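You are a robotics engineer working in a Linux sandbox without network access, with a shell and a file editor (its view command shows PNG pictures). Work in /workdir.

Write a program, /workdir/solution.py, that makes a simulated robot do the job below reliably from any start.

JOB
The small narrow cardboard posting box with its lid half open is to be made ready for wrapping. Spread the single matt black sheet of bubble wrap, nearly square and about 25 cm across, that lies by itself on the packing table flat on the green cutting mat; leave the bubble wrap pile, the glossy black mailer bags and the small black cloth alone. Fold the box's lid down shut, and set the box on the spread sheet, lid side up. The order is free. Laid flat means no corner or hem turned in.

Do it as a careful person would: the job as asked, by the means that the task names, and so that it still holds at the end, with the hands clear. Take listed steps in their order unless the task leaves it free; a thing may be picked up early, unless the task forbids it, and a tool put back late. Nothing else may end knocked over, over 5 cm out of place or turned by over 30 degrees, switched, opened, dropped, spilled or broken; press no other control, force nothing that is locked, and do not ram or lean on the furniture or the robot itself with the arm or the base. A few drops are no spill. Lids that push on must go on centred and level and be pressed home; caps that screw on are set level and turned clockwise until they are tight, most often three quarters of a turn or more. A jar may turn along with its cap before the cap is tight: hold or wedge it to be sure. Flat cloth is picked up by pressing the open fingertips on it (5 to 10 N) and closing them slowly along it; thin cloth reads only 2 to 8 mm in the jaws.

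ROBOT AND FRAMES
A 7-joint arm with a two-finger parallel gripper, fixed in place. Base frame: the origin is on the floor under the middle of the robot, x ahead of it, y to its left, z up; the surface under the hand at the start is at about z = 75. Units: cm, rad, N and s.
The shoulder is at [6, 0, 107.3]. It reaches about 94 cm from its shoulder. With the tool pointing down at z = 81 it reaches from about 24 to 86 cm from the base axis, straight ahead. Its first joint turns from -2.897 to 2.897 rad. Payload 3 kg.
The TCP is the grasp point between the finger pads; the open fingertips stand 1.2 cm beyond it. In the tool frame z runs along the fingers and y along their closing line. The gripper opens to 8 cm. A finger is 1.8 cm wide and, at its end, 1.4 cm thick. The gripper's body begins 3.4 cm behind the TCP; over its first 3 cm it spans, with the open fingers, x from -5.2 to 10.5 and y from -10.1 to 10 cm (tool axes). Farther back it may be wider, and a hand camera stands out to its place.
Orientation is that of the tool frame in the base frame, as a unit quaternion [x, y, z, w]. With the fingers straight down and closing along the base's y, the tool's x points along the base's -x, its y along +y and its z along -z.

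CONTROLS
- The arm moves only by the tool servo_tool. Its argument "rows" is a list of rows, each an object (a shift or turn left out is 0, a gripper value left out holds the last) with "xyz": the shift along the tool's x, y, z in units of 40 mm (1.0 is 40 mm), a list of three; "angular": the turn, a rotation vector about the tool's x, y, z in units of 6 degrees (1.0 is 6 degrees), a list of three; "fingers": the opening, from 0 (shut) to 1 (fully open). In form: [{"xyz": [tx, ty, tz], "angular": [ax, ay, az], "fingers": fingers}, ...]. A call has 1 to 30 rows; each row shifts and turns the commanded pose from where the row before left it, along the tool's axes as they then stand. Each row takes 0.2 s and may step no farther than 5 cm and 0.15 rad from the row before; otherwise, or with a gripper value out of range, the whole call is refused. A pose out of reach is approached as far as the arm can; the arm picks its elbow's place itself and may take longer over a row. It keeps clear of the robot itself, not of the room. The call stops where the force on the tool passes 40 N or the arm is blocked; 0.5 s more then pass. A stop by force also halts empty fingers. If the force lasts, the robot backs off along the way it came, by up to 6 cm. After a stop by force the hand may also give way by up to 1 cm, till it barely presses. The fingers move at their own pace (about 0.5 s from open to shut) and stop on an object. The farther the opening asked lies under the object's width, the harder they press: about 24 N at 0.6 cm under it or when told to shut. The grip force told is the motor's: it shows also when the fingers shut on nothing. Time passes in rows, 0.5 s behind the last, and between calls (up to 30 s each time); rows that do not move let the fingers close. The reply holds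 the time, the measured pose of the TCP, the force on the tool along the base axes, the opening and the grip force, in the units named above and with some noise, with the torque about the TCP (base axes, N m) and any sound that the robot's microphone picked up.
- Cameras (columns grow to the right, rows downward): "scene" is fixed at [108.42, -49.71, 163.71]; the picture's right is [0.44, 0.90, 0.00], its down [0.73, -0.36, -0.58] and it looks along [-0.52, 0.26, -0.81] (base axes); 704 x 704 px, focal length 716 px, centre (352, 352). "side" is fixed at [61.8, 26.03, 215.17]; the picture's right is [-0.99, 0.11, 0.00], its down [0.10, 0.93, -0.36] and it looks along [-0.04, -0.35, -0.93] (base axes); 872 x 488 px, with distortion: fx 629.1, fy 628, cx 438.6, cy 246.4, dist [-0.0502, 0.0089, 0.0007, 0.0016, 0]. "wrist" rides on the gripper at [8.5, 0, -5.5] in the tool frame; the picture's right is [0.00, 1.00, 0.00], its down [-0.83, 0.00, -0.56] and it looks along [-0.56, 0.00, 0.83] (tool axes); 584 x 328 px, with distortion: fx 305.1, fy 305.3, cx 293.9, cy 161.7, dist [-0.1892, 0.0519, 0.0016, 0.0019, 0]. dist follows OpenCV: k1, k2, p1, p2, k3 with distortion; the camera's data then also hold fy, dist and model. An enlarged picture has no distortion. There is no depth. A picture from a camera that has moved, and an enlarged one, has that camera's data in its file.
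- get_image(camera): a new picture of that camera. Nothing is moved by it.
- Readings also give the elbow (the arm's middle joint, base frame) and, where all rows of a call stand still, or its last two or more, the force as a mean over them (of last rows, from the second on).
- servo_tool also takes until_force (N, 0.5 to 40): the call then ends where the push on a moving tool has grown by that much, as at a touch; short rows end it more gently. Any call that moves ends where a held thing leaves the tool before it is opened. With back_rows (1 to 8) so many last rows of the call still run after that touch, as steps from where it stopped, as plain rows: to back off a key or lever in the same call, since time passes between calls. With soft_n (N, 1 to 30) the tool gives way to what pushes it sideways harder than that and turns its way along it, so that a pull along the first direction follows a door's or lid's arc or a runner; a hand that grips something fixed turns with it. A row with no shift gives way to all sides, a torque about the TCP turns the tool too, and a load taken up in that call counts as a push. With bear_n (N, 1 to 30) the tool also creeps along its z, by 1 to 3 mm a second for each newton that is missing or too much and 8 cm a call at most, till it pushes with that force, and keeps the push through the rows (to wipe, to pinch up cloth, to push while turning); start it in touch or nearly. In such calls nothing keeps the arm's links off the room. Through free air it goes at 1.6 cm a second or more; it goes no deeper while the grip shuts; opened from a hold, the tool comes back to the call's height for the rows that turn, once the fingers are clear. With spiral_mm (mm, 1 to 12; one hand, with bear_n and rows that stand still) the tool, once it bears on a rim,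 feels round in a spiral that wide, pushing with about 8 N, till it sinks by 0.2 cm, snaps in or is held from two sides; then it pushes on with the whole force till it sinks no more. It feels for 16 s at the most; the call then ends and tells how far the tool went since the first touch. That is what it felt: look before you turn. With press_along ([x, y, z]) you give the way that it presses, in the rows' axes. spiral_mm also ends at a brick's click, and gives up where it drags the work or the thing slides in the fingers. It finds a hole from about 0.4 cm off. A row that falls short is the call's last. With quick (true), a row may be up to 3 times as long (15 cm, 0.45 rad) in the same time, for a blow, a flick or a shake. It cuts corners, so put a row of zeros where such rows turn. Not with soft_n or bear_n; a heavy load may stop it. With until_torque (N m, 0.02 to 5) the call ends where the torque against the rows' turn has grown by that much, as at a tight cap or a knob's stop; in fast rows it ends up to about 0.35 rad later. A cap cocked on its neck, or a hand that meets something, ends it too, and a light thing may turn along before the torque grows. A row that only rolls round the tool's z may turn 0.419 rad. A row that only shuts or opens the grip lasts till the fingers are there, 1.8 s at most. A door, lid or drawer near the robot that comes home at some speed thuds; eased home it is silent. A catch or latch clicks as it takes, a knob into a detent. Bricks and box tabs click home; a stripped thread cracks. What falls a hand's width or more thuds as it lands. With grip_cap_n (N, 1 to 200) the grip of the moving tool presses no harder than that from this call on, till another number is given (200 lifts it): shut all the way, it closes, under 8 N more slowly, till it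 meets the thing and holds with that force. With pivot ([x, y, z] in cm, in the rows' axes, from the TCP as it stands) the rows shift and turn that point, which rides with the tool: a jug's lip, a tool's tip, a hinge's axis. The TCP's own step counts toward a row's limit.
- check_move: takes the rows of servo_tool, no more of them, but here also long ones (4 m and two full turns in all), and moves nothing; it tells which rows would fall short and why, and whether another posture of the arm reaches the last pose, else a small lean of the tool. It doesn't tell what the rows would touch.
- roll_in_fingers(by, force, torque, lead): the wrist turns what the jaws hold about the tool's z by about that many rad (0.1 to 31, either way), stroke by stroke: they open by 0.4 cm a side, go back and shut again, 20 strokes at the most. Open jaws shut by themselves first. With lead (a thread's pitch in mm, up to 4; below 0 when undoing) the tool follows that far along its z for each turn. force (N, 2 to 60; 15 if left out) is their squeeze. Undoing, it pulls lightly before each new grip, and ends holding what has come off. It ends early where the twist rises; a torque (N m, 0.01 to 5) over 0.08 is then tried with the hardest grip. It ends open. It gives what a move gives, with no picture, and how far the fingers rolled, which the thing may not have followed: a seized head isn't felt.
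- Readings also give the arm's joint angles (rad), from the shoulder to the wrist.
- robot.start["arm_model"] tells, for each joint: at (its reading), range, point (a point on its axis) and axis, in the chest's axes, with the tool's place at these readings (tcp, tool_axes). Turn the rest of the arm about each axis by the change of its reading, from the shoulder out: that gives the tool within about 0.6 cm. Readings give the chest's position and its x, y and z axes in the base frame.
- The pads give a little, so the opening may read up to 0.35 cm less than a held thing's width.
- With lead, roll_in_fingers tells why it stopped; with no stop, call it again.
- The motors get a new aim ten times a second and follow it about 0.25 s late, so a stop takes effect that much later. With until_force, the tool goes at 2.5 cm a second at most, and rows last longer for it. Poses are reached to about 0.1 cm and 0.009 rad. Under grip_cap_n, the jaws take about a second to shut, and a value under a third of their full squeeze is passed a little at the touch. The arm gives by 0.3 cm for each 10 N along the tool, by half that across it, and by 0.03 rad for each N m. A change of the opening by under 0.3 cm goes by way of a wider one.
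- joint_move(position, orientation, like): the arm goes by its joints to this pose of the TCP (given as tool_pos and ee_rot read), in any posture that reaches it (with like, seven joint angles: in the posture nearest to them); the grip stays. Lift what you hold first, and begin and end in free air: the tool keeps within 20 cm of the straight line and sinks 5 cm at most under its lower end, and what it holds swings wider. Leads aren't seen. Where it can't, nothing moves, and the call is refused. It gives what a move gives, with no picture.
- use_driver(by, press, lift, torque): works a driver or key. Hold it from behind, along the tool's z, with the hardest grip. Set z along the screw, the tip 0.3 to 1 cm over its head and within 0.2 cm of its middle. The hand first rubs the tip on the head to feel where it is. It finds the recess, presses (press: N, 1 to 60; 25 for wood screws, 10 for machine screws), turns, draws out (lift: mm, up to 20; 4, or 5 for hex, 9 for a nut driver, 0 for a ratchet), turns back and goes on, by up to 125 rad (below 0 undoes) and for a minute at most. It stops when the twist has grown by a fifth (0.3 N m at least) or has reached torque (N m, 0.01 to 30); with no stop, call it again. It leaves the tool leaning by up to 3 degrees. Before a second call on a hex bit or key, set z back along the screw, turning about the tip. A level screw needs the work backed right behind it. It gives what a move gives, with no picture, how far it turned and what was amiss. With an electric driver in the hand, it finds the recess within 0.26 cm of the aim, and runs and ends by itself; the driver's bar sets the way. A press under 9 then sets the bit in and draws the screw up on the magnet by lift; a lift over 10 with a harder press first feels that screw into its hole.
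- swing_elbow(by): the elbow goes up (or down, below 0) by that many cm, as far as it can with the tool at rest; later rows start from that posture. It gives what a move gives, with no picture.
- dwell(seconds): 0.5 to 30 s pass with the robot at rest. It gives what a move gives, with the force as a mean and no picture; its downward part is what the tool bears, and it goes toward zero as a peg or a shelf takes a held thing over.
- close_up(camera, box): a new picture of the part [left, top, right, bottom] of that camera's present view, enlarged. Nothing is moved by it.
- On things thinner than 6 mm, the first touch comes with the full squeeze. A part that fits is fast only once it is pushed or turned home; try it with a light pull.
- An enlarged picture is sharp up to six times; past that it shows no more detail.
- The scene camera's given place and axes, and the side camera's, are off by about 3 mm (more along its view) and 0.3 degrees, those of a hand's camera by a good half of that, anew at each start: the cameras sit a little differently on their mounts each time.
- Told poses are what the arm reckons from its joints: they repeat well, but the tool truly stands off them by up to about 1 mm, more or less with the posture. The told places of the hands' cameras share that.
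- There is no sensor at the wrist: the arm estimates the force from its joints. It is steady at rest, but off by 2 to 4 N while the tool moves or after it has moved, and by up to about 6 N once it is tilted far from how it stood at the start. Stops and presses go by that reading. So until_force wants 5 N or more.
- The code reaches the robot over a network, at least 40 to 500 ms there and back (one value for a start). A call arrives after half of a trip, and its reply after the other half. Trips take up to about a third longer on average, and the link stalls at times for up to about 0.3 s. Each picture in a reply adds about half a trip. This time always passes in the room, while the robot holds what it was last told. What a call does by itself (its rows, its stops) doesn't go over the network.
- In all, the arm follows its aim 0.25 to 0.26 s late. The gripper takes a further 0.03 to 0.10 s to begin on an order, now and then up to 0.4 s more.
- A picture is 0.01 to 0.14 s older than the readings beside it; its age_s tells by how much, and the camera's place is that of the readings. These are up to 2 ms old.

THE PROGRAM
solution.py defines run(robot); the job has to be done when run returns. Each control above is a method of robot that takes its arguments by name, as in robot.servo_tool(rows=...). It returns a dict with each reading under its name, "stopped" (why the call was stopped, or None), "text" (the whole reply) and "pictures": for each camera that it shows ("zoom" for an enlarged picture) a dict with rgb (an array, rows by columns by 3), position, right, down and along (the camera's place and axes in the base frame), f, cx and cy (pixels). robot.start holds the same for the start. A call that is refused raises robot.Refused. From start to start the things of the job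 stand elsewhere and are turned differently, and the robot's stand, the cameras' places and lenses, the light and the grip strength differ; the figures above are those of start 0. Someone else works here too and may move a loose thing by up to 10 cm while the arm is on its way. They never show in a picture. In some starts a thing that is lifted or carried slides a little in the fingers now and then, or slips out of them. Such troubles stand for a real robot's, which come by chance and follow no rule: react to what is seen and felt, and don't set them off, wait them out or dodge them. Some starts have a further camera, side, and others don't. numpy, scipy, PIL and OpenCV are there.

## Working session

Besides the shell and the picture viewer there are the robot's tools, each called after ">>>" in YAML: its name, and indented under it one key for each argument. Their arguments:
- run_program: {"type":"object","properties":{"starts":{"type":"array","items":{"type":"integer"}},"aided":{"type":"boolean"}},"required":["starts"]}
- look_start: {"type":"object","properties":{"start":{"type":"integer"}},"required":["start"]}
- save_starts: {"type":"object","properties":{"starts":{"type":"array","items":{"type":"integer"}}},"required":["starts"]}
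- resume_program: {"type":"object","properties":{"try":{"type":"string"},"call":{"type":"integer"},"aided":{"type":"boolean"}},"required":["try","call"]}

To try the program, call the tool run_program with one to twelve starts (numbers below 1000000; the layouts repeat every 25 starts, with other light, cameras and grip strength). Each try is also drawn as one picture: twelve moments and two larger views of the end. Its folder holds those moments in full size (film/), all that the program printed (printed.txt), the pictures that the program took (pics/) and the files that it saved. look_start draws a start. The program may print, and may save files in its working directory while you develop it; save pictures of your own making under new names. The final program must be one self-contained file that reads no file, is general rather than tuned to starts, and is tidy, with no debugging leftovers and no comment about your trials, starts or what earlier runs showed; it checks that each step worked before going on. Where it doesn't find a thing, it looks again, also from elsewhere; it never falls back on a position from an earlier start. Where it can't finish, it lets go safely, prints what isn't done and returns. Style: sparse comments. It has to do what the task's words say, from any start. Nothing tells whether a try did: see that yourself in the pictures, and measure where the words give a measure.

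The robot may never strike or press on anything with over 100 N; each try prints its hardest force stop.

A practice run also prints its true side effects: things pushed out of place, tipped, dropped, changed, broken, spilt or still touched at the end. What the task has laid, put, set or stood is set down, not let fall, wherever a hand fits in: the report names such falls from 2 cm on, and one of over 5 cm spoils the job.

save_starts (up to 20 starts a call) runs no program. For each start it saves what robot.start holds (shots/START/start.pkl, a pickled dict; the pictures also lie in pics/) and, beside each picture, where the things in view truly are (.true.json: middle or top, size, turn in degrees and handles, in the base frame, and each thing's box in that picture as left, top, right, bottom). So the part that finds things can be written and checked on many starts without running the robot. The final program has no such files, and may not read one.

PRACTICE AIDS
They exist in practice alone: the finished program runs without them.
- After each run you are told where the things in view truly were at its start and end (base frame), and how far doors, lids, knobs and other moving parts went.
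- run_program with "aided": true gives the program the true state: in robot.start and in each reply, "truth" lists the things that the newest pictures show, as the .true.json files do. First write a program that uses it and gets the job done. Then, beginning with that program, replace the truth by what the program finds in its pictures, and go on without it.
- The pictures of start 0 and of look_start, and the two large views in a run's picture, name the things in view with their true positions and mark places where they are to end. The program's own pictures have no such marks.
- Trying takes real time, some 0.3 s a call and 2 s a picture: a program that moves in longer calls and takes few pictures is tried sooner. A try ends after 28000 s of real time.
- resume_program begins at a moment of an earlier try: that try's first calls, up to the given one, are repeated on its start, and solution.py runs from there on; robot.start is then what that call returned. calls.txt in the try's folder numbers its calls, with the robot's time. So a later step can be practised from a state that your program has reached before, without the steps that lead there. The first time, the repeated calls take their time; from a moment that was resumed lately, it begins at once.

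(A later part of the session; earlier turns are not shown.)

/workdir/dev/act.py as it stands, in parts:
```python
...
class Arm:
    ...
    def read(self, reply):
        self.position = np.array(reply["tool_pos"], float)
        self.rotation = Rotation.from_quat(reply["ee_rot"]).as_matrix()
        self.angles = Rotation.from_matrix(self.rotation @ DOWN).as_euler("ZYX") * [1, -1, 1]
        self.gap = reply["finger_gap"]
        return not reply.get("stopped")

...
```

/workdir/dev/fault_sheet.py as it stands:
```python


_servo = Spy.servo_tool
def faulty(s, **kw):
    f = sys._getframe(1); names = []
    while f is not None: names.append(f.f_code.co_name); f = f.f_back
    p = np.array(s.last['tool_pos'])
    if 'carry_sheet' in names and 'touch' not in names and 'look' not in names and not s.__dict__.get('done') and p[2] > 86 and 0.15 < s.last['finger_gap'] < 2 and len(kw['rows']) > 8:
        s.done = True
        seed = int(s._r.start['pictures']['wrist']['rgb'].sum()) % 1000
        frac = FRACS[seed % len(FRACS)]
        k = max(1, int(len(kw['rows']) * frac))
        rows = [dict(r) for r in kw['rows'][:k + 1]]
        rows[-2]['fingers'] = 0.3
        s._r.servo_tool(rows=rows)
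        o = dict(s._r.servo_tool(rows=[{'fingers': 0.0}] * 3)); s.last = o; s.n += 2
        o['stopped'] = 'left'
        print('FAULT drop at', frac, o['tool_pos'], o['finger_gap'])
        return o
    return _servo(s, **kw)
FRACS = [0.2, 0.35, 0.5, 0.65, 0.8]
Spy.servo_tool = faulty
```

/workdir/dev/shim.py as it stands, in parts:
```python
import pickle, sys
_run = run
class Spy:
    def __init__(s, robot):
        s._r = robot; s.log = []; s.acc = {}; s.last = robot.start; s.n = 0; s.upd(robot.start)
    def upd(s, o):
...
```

>>> run_program:
  starts: [1,4,6,13]
  aided: true

```text
start 1: the program ran to its end; ended at 91 s after 59 calls; force stops 0; side effects: none; picture: runs/019_start1/film.png
truly, at the start (base frame, cm): bubble wrap sheet middle [41.0, 11.0, 75.2], its own corners [[53.7, 22.0, 75.2], [28.7, 22.5, 75.2], [28.3, 0.0, 75.2], [53.3, -0.5, 75.2]], 100% lying open; cutting mat top [77.0, -22.0, 75.2], turned -180.0 degrees; posting box lid middle [68.6, -1.2, 80.7], turned to 45.6 degrees (shut 90.0, open 0.0); posting box middle [68.7, -2.1, 75.1], turned -83.0 degrees; black mailer bag middle [29.7, -21.0, 77.0], its own corners [[39.4, -6.8, 77.0], [25.2, -4.4, 77.1], [19.8, -35.9, 77.0], [34.1, -38.4, 77.1]], 100% lying open; black mailer bag middle [29.7, -20.6, 76.7], its own corners [[38.8, -6.0, 76.7], [24.4, -4.3, 76.7], [20.6, -36.0, 76.7], [35.0, -37.8, 76.8]], 100% lying open; black mailer pile middle [35.5, -21.0, 75.8], turned 173.0 degrees; clear plastic bag middle [48.2, -25.0, 76.1], its own corners [[47.5, -13.9, 76.1], [39.5, -18.2, 76.5], [49.1, -36.7, 76.1], [57.2, -32.5, 76.2]], 100% lying open; clear plastic bag middle [48.5, -21.3, 75.8], its own corners [[50.9, -10.3, 75.9], [42.0, -12.3, 76.2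], [46.2, -32.7, 75.3], [55.2, -30.9, 75.9]], 100% lying open; clear plastic bag middle [48.7, -21.5, 75.5], its own corners [[49.2, -10.4, 75.4], [40.8, -13.8, 76.4], [48.2, -33.2, 75.3], [56.8, -30.0, 75.9]], 100% lying open; clear plastic bag middle [51.3, -21.1, 75.3], its own corners [[54.8, -10.5, 75.5], [45.7, -11.4, 75.1], [47.8, -32.3, 75.1], [57.0, -31.4, 75.5]], 100% lying open; brown rectangular glasses middle [55.8, -36.8, 76.8], turned -180.0 degrees; right temple arm middle [56.4, -37.3, 76.3], turned to 87.7 degrees (shut 88.0, open 0.0); left temple arm middle [55.4, -37.3, 75.7], turned to 85.0 degrees (shut 85.0, open 0.0); pink square glasses middle [55.8, -41.5, 76.8], turned -180.0 degrees; right temple arm middle [56.4, -42.3, 76.2], turned to 87.7 degrees (shut 88.0, open 0.0)
truly, at the end (base frame, cm): bubble wrap sheet middle [62.8, -9.4, 78.6], its own corners [[76.9, -1.0, 79.0], [52.4, 2.5, 80.7], [48.2, -16.0, 76.6], [72.3, -22.1, 75.4]], 91% lying open; cutting mat top [77.0, -22.0, 75.2], turned -180.0 degrees; posting box lid middle [68.7, -2.6, 78.7], turned to 90.0 degrees (shut 90.0, open 0.0); posting box middle [68.7, -2.7, 75.1], turned -80.0 degrees
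truly, parts that move: posting box lid turns from 90 (shut) to 0 (open) degrees: 45.6 at the start, 45.6 to 90 on the way, 90 at the end; right temple arm turns from 88 (shut) to 0 (open) degrees: 87.7 at the start, 87.7 to 87.7 on the way, 87.7 at the end; left temple arm turns from 85 (shut) to 0 (open) degrees: 85 at the start, 85 to 85 on the way, 85 at the end; right temple arm turns from 88 (shut) to 0 (open) degrees: 87.7 at the start, 87.7 to 87.7 on the way, 87.7 at the end; lid ear turns from 0 (shut) to 90 (open) degrees: 90 at the start, 90 to 90 on the way, 90 at the end; corner tab turns from 0 (shut) to 90 (open) degrees: 90 at the start, 90 to 90 on the way, 90 at the end; box near end wall turns from 0 (shut) to 90 (open) degrees: 90 at the start, 90 to 90 on the way, 90 at the end; corner tab turns from 0 (shut) to 90 (open) degrees: 90 at the start, 90 to 90 on the way, 90 at the end
target Patch(centre=array([ 76.03805383, -21.63749727]), yaw=np.float64(0.003575954743636256), size=array([25. , 22.5]))
box [68.84 -2.05] [-82.5  45.3  89.8] [0.94, 0.84, 0.92]
track [ 0.03 -0.04] -0.2 0.93
track [-0.01 -0.45] 0.1 0.73
press True 4.92
box [68.9 -2.7] [-79.7   4.2  99. ] [0.94, 0.87, 0.92]
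sheet [41.21 11.16] -0.9 [25.34 22.81] [1. 1. 1. 1.]
pinch [41.2  11.2  76.57] 0.64
FAULT drop at 0.65 [64.44, -10.69, 92.9] 0.0
carried [ 64.44 -10.69  92.9 ] 0.0
sheet [63.92 -8.5 ] -12.4 [26.21 21.17] [0.   1.   1.   0.33]
Stopped: the posting box was not found
Not done: the sheet is not spread on the mat
Not done: the box is not on the sheet

start 4: the program ran to its end; ended at 173 s after 99 calls; force stops 0; side effects: none; picture: runs/019_start4/film.png
truly, at the start (base frame, cm): bubble wrap sheet middle [41.0, 16.0, 75.2], its own corners [[53.7, 27.0, 75.2], [28.7, 27.5, 75.2], [28.3, 5.0, 75.2], [53.3, 4.5, 75.2]], 100% lying open; cutting mat top [77.0, -17.0, 75.2], turned 180.0 degrees; posting box lid middle [76.6, 8.1, 80.7], turned to 45.6 degrees (shut 90.0, open 0.0); posting box middle [76.2, 7.3, 75.1], turned -119.0 degrees; clear plastic bag middle [48.5, -16.3, 75.8], its own corners [[50.9, -5.4, 75.9], [42.0, -7.3, 76.2], [46.2, -27.8, 75.3], [55.2, -25.9, 75.9]], 100% lying open; clear plastic bag middle [48.7, -16.6, 75.5], its own corners [[49.2, -5.4, 75.4], [40.8, -8.8, 76.4], [48.2, -28.2, 75.3], [56.7, -25.0, 75.9]], 100% lying open; clear plastic bag middle [51.3, -16.1, 75.3], its own corners [[54.8, -5.5, 75.5], [45.7, -6.4, 75.1], [47.8, -27.3, 75.1], [57.0, -26.4, 75.5]], 100% lying open; clear plastic bag middle [48.2, -20.1, 76.1], its own corners [[47.5, -9.0, 76.1], [39.5, -13.2, 76.5], [49.1, -31.7, 76.1], [57.2, -27.5, 76.2]], 100% lying open; black mailer pile middle [35.5, -16.0, 75.8], turned 173.0 degrees; black mailer bag middle [29.7, -16.0, 77.0], its own corners [[39.4, -1.9, 77.0], [25.2, 0.6, 77.1], [19.8, -30.9, 77.0], [34.0, -33.4, 77.1]], 100% lying open; black mailer bag middle [29.7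, -15.6, 76.7], its own corners [[38.8, -1.0, 76.7], [24.4, 0.7, 76.7], [20.6, -31.0, 76.7], [34.9, -32.8, 76.8]], 100% lying open; brown rectangular glasses middle [55.8, -31.8, 76.8], turned -180.0 degrees; right temple arm middle [56.4, -32.3, 76.3], turned to 87.7 degrees (shut 88.0, open 0.0); left temple arm middle [55.4, -32.3, 75.7], turned to 85.0 degrees (shut 85.0, open 0.0); tuck flap middle [75.2, 5.6, 81.7], turned to 90.0 degrees (shut 0.0, open 105.0); lid ear middle [69.2, 11.0, 79.4], turned to 90.0 degrees (shut 0.0, open 90.0)
truly, at the end (base frame, cm): bubble wrap sheet middle [75.2, -16.8, 75.5], its own corners [[87.6, -5.6, 75.4], [62.7, -5.6, 75.4], [62.8, -28.1, 75.4], [87.7, -28.0, 75.4]], 100% lying open; cutting mat top [77.0, -17.0, 75.2], turned 180.0 degrees; posting box lid middle [75.4, -17.2, 79.4], turned to 90.0 degrees (shut 90.0, open 0.0); posting box middle [75.4, -17.3, 75.8], turned -90.0 degrees; tuck flap middle [75.4, -19.6, 78.1], turned to 105.0 degrees (shut 0.0, open 105.0); box back wall middle [75.4, -14.3, 77.6], turned to 90.0 degrees (shut 0.0, open 90.0); box front wall middle [75.4, -20.2, 77.5], turned to 90.0 degrees (shut 0.0, open 90.0); box near end wall middle [67.0, -17.3, 77.2], turned to 90.0 degrees (shut 0.0, open 90.0); box far end wall middle [83.8, -17.3, 77.4], turned to 90.0 degrees (shut 0.0, open 90.0); cutting mat middle [73.5, -20.9, 75.1], turned 180.0 degrees; grey rectangular glasses middle [73.1, -31.8, 76.8], turned -180.0 degrees; right temple arm middle [73.7, -32.3, 76.3], turned to 87.7 degrees (shut 88.0, open 0.0); left temple arm middle [72.7, -32.3, 75.7], turned to 85.0 degrees (shut 85.0, open 0.0); right stock box flap middle [64.0, -41.7, 84.1], turned to -3.0 degrees (shut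 90.0, open 0.0); third stock box flap middle [80.3, -42.1, 83.6], turned to 2.0 degrees (shut 90.0, open 0.0); narrow black sunglasses middle [73.1, -36.0, 76.8], turned -180.0 degrees
truly, parts that move: posting box lid turns from 90 (shut) to 0 (open) degrees: 45.6 at the start, 45.6 to 90 on the way, 90 at the end; right temple arm turns from 88 (shut) to 0 (open) degrees: 87.7 at the start, 87.7 to 87.7 on the way, 87.7 at the end; left temple arm turns from 85 (shut) to 0 (open) degrees: 85 at the start, 85 to 85 on the way, 85 at the end; tuck flap turns from 0 (shut) to 105 (open) degrees: 90 at the start, 90 to 105 on the way, 105 at the end; lid ear turns from 0 (shut) to 90 (open) degrees: 90 at the start, 90 to 90 on the way, 90 at the end; lid ear turns from 0 (shut) to 90 (open) degrees: 90 at the start, 90 to 90 on the way, 90 at the end; box front wall turns from 0 (shut) to 90 (open) degrees: 90 at the start, 90 to 90 on the way, 90 at the end; lid ear turns from 0 (shut) to 90 (open) degrees: 90 at the start, 90 to 90 on the way, 90 at the end
target Patch(centre=array([ 75.9124987 , -17.27147795]), yaw=np.float64(0.006213503518311736), size=array([25. , 22.5]))
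box [76.14  7.05] [-118.5   47.8   88.8] [0.95, 0.89, 0.94]
track [0.   0.14] -0.5 0.91
track [-0.44 -0.69] 0.3 0.88
press True 4.95
box [75.64  6.07] [-118.4    6.4   97.1] [0.95, 0.92, 0.94]
sheet [41.22 15.69] -0.7 [25.17 22.62] [1. 1. 1. 1.]
pinch [41.24 15.77 76.61] 1.12
FAULT drop at 0.2 [48.46, 8.79, 92.72] 0.0
carried [48.46  8.79 92.72] 0.0
sheet [47.25 10.62] -7.8 [26.16 21.52] [1. 1. 1. 1.]
pinch [47.29 10.65 76.56] 0.7
carried [ 76.01 -17.33  92.82] 0.7
sheet [ 75.44 -17.33] 0.4 [25.14 21.73] [1. 1. 1. 1.]
box [75.64  6.06] [-118.4    6.9  106. ] [0.95, 0.92, 0.93]
track [-0.18  0.15] 0.0 0.95
set down [ 75.56 -17.35  77.51] 6.11
box [ 75.44 -17.47] [-89.9   7.9 106. ] [0.81, 0.78, 0.78]
box [ 75.46 -17.48] [90.2  8.4 83.5] [0.86, 0.79, 0.85]
press True 4.96
box [ 75.43 -17.46] [-89.7   7.9 106. ] [0.78, 0.78, 0.89]
sheet [ 75.27 -17.34] 0.6 [24.93 22.5 ] [1. 1. 1. 1.]

start 6: the program ran to its end; ended at 155 s after 81 calls; force stops 0; side effects: none; picture: runs/019_start6/film.png
truly, at the start (base frame, cm): bubble wrap sheet middle [41.0, 11.0, 75.2], its own corners [[53.7, 22.0, 75.2], [28.7, 22.5, 75.2], [28.3, 0.0, 75.2], [53.3, -0.5, 75.2]], 100% lying open; cutting mat top [77.0, -22.0, 75.2], turned -180.0 degrees; posting box lid middle [61.1, -1.4, 80.7], turned to 45.6 degrees (shut 90.0, open 0.0); posting box middle [60.3, -1.0, 75.1], turned 154.0 degrees; black mailer bag middle [29.7, -21.0, 77.0], its own corners [[39.4, -6.8, 77.0], [25.2, -4.4, 77.1], [19.8, -35.9, 77.0], [34.1, -38.4, 77.1]], 100% lying open; black mailer bag middle [29.7, -20.6, 76.7], its own corners [[38.8, -6.0, 76.7], [24.4, -4.3, 76.7], [20.6, -36.0, 76.7], [35.0, -37.8, 76.8]], 100% lying open; black mailer pile middle [35.5, -21.0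, 75.8], turned 173.0 degrees; clear plastic bag middle [48.2, -25.0, 76.1], its own corners [[47.5, -13.9, 76.1], [39.5, -18.2, 76.5], [49.1, -36.7, 76.1], [57.2, -32.5, 76.2]], 100% lying open; clear plastic bag middle [48.5, -21.3, 75.8], its own corners [[50.9, -10.3, 75.9], [42.0, -12.3, 76.2], [46.2, -32.7, 75.3], [55.2, -30.9, 75.9]], 100% lying open; clear plastic bag middle [48.7, -21.5, 75.5], its own corners [[49.2, -10.4, 75.4], [40.8, -13.8, 76.4], [48.2, -33.2, 75.3], [56.8, -30.0, 75.9]], 100% lying open; clear plastic bag middle [51.3, -21.1, 75.3], its own corners [[54.8, -10.5, 75.5], [45.7, -11.4, 75.1], [47.8, -32.3, 75.1], [57.0, -31.4, 75.5]], 100% lying open; brown rectangular glasses middle [55.8, -36.8, 76.8], turned -180.0 degrees; left temple arm middle [55.4, -37.3, 75.7], turned to 85.0 degrees (shut 85.0, open 0.0); right temple arm middle [56.4, -37.3, 76.3], turned to 87.7 degrees (shut 88.0, open 0.0); bubble wrap pile middle [26.2, -50.7, 75.1], turned 180.0 degrees; lid ear middle [56.8, -8.1, 79.4], turned to 90.0 degrees (shut 0.0, open 90.0)
truly, at the end (base frame, cm): bubble wrap sheet middle [84.0, 23.0, 75.3], its own corners [[95.9, 11.4, 75.2], [93.8, 35.7, 72.0], [72.1, 34.4, 73.2], [75.7, 12.3, 81.4]], 96% lying open; cutting mat top [77.0, -22.0, 75.2], turned -180.0 degrees; posting box lid middle [76.6, 9.1, 78.7], turned to 90.0 degrees (shut 90.0, open 0.0)
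truly, parts that move: posting box lid turns from 90 (shut) to 0 (open) degrees: 45.6 at the start, 45.6 to 90 on the way, 90 at the end; left temple arm turns from 85 (shut) to 0 (open) degrees: 85 at the start, 85 to 85 on the way, 85 at the end; right temple arm turns from 88 (shut) to 0 (open) degrees: 87.7 at the start, 87.7 to 87.7 on the way, 87.7 at the end; lid ear turns from 0 (shut) to 90 (open) degrees: 90 at the start, 90 to 90 on the way, 90 at the end; tuck flap turns from 0 (shut) to 105 (open) degrees: 90 at the start, 90 to 105 on the way, 105 at the end; lid ear turns from 0 (shut) to 90 (open) degrees: 90 at the start, 90 to 90 on the way, 90 at the end; box front wall turns from 0 (shut) to 90 (open) degrees: 90 at the start, 90 to 90 on the way, 90 at the end; lid ear turns from 0 (shut) to 90 (open) degrees: 90 at the start, 90 to 90 on the way, 90 at the end
target Patch(centre=array([ 76.12070833, -22.59472758]), yaw=np.float64(-0.0019141315742541298), size=array([25. , 22.5]))
box [60.61 -1.23] [154.3  49.   83.1] [0.93, 0.9, 0.86]
track [ 0.21 -0.03] 1.6 0.87
track [-0.02 -0.  ] -0.3 0.71
press True 5.05
box [60.51 -1.13] [-24.6  14.1  87.1] [0.95, 0.92, 0.91]
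sheet [41.21 10.75] -1.2 [25.55 22.95] [1. 1. 1. 1.]
pinch [41.24 10.78 76.66] 1.14
FAULT drop at 0.2 [49.71, 2.74, 92.9] 0.0
carried [49.71  2.74 92.9 ] 0.0
sheet [48.56  4.81] -1.0 [25.79 22.48] [1. 1. 1. 0.]
box [60.63 -1.17] [155.3   4.9 106. ] [0.67, 0.74, 0.55]
park Patch(centre=array([77. ,  9.5]), yaw=np.float64(-0.7853981633974483), size=array([16.9,  6.2])) 0.7713416108718778
track [-0.14 -0.1 ] -0.1 0.63
set down [77.03  9.58 77.4 ] 6.37
box [76.55  9.05] [-134.8   13.2   85.8] [0.9, 0.88, 0.81]
Stopped: the bubble wrap sheet was not found
Not done: the sheet is not spread on the mat
Not done: the box is not on the sheet

start 13: the program ran to its end; ended at 221 s after 122 calls; force stops 0; side effects: none; picture: runs/019_start13/film.png
truly, at the start (base frame, cm): bubble wrap sheet middle [41.0, 16.0, 75.2], its own corners [[53.7, 27.0, 75.2], [28.7, 27.5, 75.2], [28.3, 5.0, 75.2], [53.3, 4.5, 75.2]], 100% lying open; cutting mat top [77.0, -17.0, 75.2], turned -180.0 degrees; posting box lid middle [67.9, 3.2, 80.7], turned to 45.6 degrees (shut 90.0, open 0.0); posting box middle [67.0, 3.1, 75.1], turned -171.0 degrees; tuck flap middle [65.1, 2.8, 81.7], turned to 90.0 degrees (shut 0.0, open 105.0); clear plastic bag middle [48.5, -16.3, 75.8], its own corners [[50.9, -5.3, 75.9], [42.0, -7.3, 76.2], [46.2, -27.7, 75.3], [55.2, -25.9, 75.9]], 100% lying open; clear plastic bag middle [51.3, -16.1, 75.3], its own corners [[54.8, -5.5, 75.5], [45.7, -6.4, 75.1], [47.8, -27.3, 75.1], [57.0, -26.4, 75.5]], 100% lying open; clear plastic bag middle [48.7, -16.5, 75.5], its own corners [[49.2, -5.4, 75.4], [40.8, -8.8, 76.4], [48.2, -28.2, 75.3], [56.8, -25.0, 75.9]], 100% lying open; lid ear middle [68.2, -4.8, 79.4], turned to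 90.0 degrees (shut 0.0, open 90.0); clear plastic bag middle [48.2, -20.0, 76.1], its own corners [[47.5, -8.9, 76.1], [39.5, -13.2, 76.5], [49.1, -31.7, 76.1], [57.2, -27.5, 76.2]], 100% lying open; corner tab middle [67.0, -5.2, 76.9], turned to 90.0 degrees (shut 0.0, open 90.0); box front wall middle [64.1, 2.6, 76.8], turned to 90.0 degrees (shut 0.0, open 90.0); box far end wall middle [68.4, -5.2, 76.6], turned to 90.0 degrees (shut 0.0, open 90.0); lid ear middle [65.6, 10.9, 79.4], turned to 90.0 degrees (shut 0.0, open 90.0); box back wall middle [69.9, 3.6, 76.9], turned to 90.0 degrees (shut 0.0, open 90.0); corner tab middle [64.3, 10.9, 76.9], turned to 90.0 degrees (shut 0.0, open 90.0)
truly, at the end (base frame, cm): bubble wrap sheet middle [75.3, -16.5, 75.6], its own corners [[88.1, -5.6, 75.4], [63.1, -4.9, 75.4], [62.5, -27.3, 75.6], [87.4, -28.1, 75.4]], 100% lying open; cutting mat top [77.0, -17.0, 75.2], turned -180.0 degrees; posting box lid middle [75.5, -16.5, 79.4], turned to 90.0 degrees (shut 90.0, open 0.0); tuck flap middle [75.5, -18.9, 78.1], turned to 104.9 degrees (shut 0.0, open 105.0); box back wall middle [75.6, -13.6, 77.6], turned to 90.0 degrees (shut 0.0, open 90.0); box front wall middle [75.4, -19.5, 77.5], turned to 90.0 degrees (shut 0.0, open 90.0); box near end wall middle [67.1, -16.4, 77.2], turned to 90.0 degrees (shut 0.0, open 90.0); corner tab middle [83.6, -18.1, 77.6], turned to 90.0 degrees (shut 0.0, open 90.0); corner tab middle [83.7, -15.4, 77.6], turned to 90.0 degrees (shut 0.0, open 90.0); box far end wall middle [83.9, -16.8, 77.3], turned to 90.0 degrees (shut 0.0, open 90.0); cutting mat middle [73.5, -20.9, 75.1], turned -180.0 degrees; grey rectangular glasses middle [73.1, -31.8, 76.8], turned -180.0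 degrees; right temple arm middle [73.7, -32.3, 76.3], turned to 87.7 degrees (shut 88.0, open 0.0); left temple arm middle [72.7, -32.3, 75.7], turned to 85.0 degrees (shut 85.0, open 0.0); right stock box flap middle [64.1, -41.7, 84.1], turned to -3.0 degrees (shut 90.0, open 0.0); third stock box flap middle [80.4, -42.1, 83.6], turned to 2.0 degrees (shut 90.0, open 0.0)
truly, parts that move: posting box lid turns from 90 (shut) to 0 (open) degrees: 45.6 at the start, 45.6 to 90 on the way, 90 at the end; tuck flap turns from 0 (shut) to 105 (open) degrees: 90 at the start, 90 to 105 on the way, 104.9 at the end; lid ear turns from 0 (shut) to 90 (open) degrees: 90 at the start, 90 to 90 on the way, 90 at the end; corner tab turns from 0 (shut) to 90 (open) degrees: 90 at the start, 90 to 90 on the way, 90 at the end; box front wall turns from 0 (shut) to 90 (open) degrees: 90 at the start, -0 to 90 on the way, 90 at the end; box far end wall turns from 0 (shut) to 90 (open) degrees: 90 at the start, 90 to 90 on the way, 90 at the end; lid ear turns from 0 (shut) to 90 (open) degrees: 90 at the start, 90 to 90 on the way, 90 at the end; box back wall turns from 0 (shut) to 90 (open) degrees: 90 at the start, 81.2 to 90 on the way, 90 at the end
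target Patch(centre=array([ 75.75033404, -17.14774619]), yaw=np.float64(0.001724236070177465), size=array([25. , 22.5]))
box [66.91  3.12] [-170.5   44.9   91.3] [0.95, 0.88, 0.92]
track [-0.    0.05] -0.1 0.8
track [-0.83 -0.06] -0.2 0.87
press True 5.03
box [65.83  2.99] [-171.     0.3   95. ] [0.95, 0.92, 0.9]
sheet [40.92 15.9 ] -1.0 [25.27 22.71] [1. 1. 1. 1.]
box [65.83  3.  ] [-171.     0.8  106. ] [0.95, 0.93, 0.91]
park Patch(centre=array([79.5, 13.5]), yaw=np.float64(-1.4398966328953218), size=array([16.9,  6.2])) 0.7986280948556326
track [-0.05  0.09] 0.2 0.95
set down [79.48 13.55 76.98] 6.08
box [79.41 13.45] [-172.2    3.2  106. ] [0.96, 0.95, 0.94]
sheet [40.91 15.88] -1.0 [25.28 22.69] [1. 1. 1. 1.]
pinch [40.97 15.92 76.65] 0.68
FAULT drop at 0.5 [59.07, -1.29, 92.93] 0.0
carried [59.07 -1.29 92.93] 0.0
sheet [57.06  0.7 ] -9.2 [26.07 20.4 ] [1.   1.   1.   0.95]
pinch [57.15  0.69 76.64] 0.7
carried [ 75.73 -17.12  92.93] 0.7
sheet [ 75.38 -16.67] -1.3 [25.21 21.45] [1.   1.   1.   0.98]
box [79.4  13.46] [-172.2    3.6  106. ] [0.96, 0.95, 0.93]
track [-0.06  0.14] 0.1 0.95
set down [ 75.36 -16.65  77.56] 6.08
box [ 75.46 -16.66] [-91.1   4.  106. ] [0.8, 0.79, 0.84]
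box [ 75.47 -16.66] [-91.1   4.4 102.1] [0.76, 0.79, 0.77]
press True 5.07
box [ 75.49 -16.67] [-91.2   3.6 104.3] [0.8, 0.79, 0.82]
sheet [ 75.17 -16.74] -1.4 [24.78 22.33] [1. 1. 1. 1.]
```

```bash
cd /workdir && python - <<'EOF'
import re
s=open('dev/act.py').read()
s=re.sub(r'^(\s*)print\(("(?:box|track|press|set down|park|sheet|pinch|carried|target)".*)\)$', r'\1log(\2)  #DBG', s, flags=re.M)
open('dev/act.py','w').write(s)
t=open('dev/shim.py').read()
t=t.replace("_run = run\n","_run = run\ndef log(*a):\n    with open('trace.txt', 'a') as f: print('   >>', *a, file=f)\n",1)
open('dev/shim.py','w').write(t)
EOF
cat > dev/build.sh <<'EOF'
#!/bin/bash
cd /workdir
if [ $# = 0 ]; then cat dev/vis.py dev/act.py | grep -v '#DBG$' > solution.py; else cat dev/vis.py dev/act.py $@ > solution.py; fi
python -c "import ast;ast.parse(open('solution.py').read())"
EOF
grep -c DBG dev/act.py; dev/build.sh dev/shim.py
```

```text
9
```

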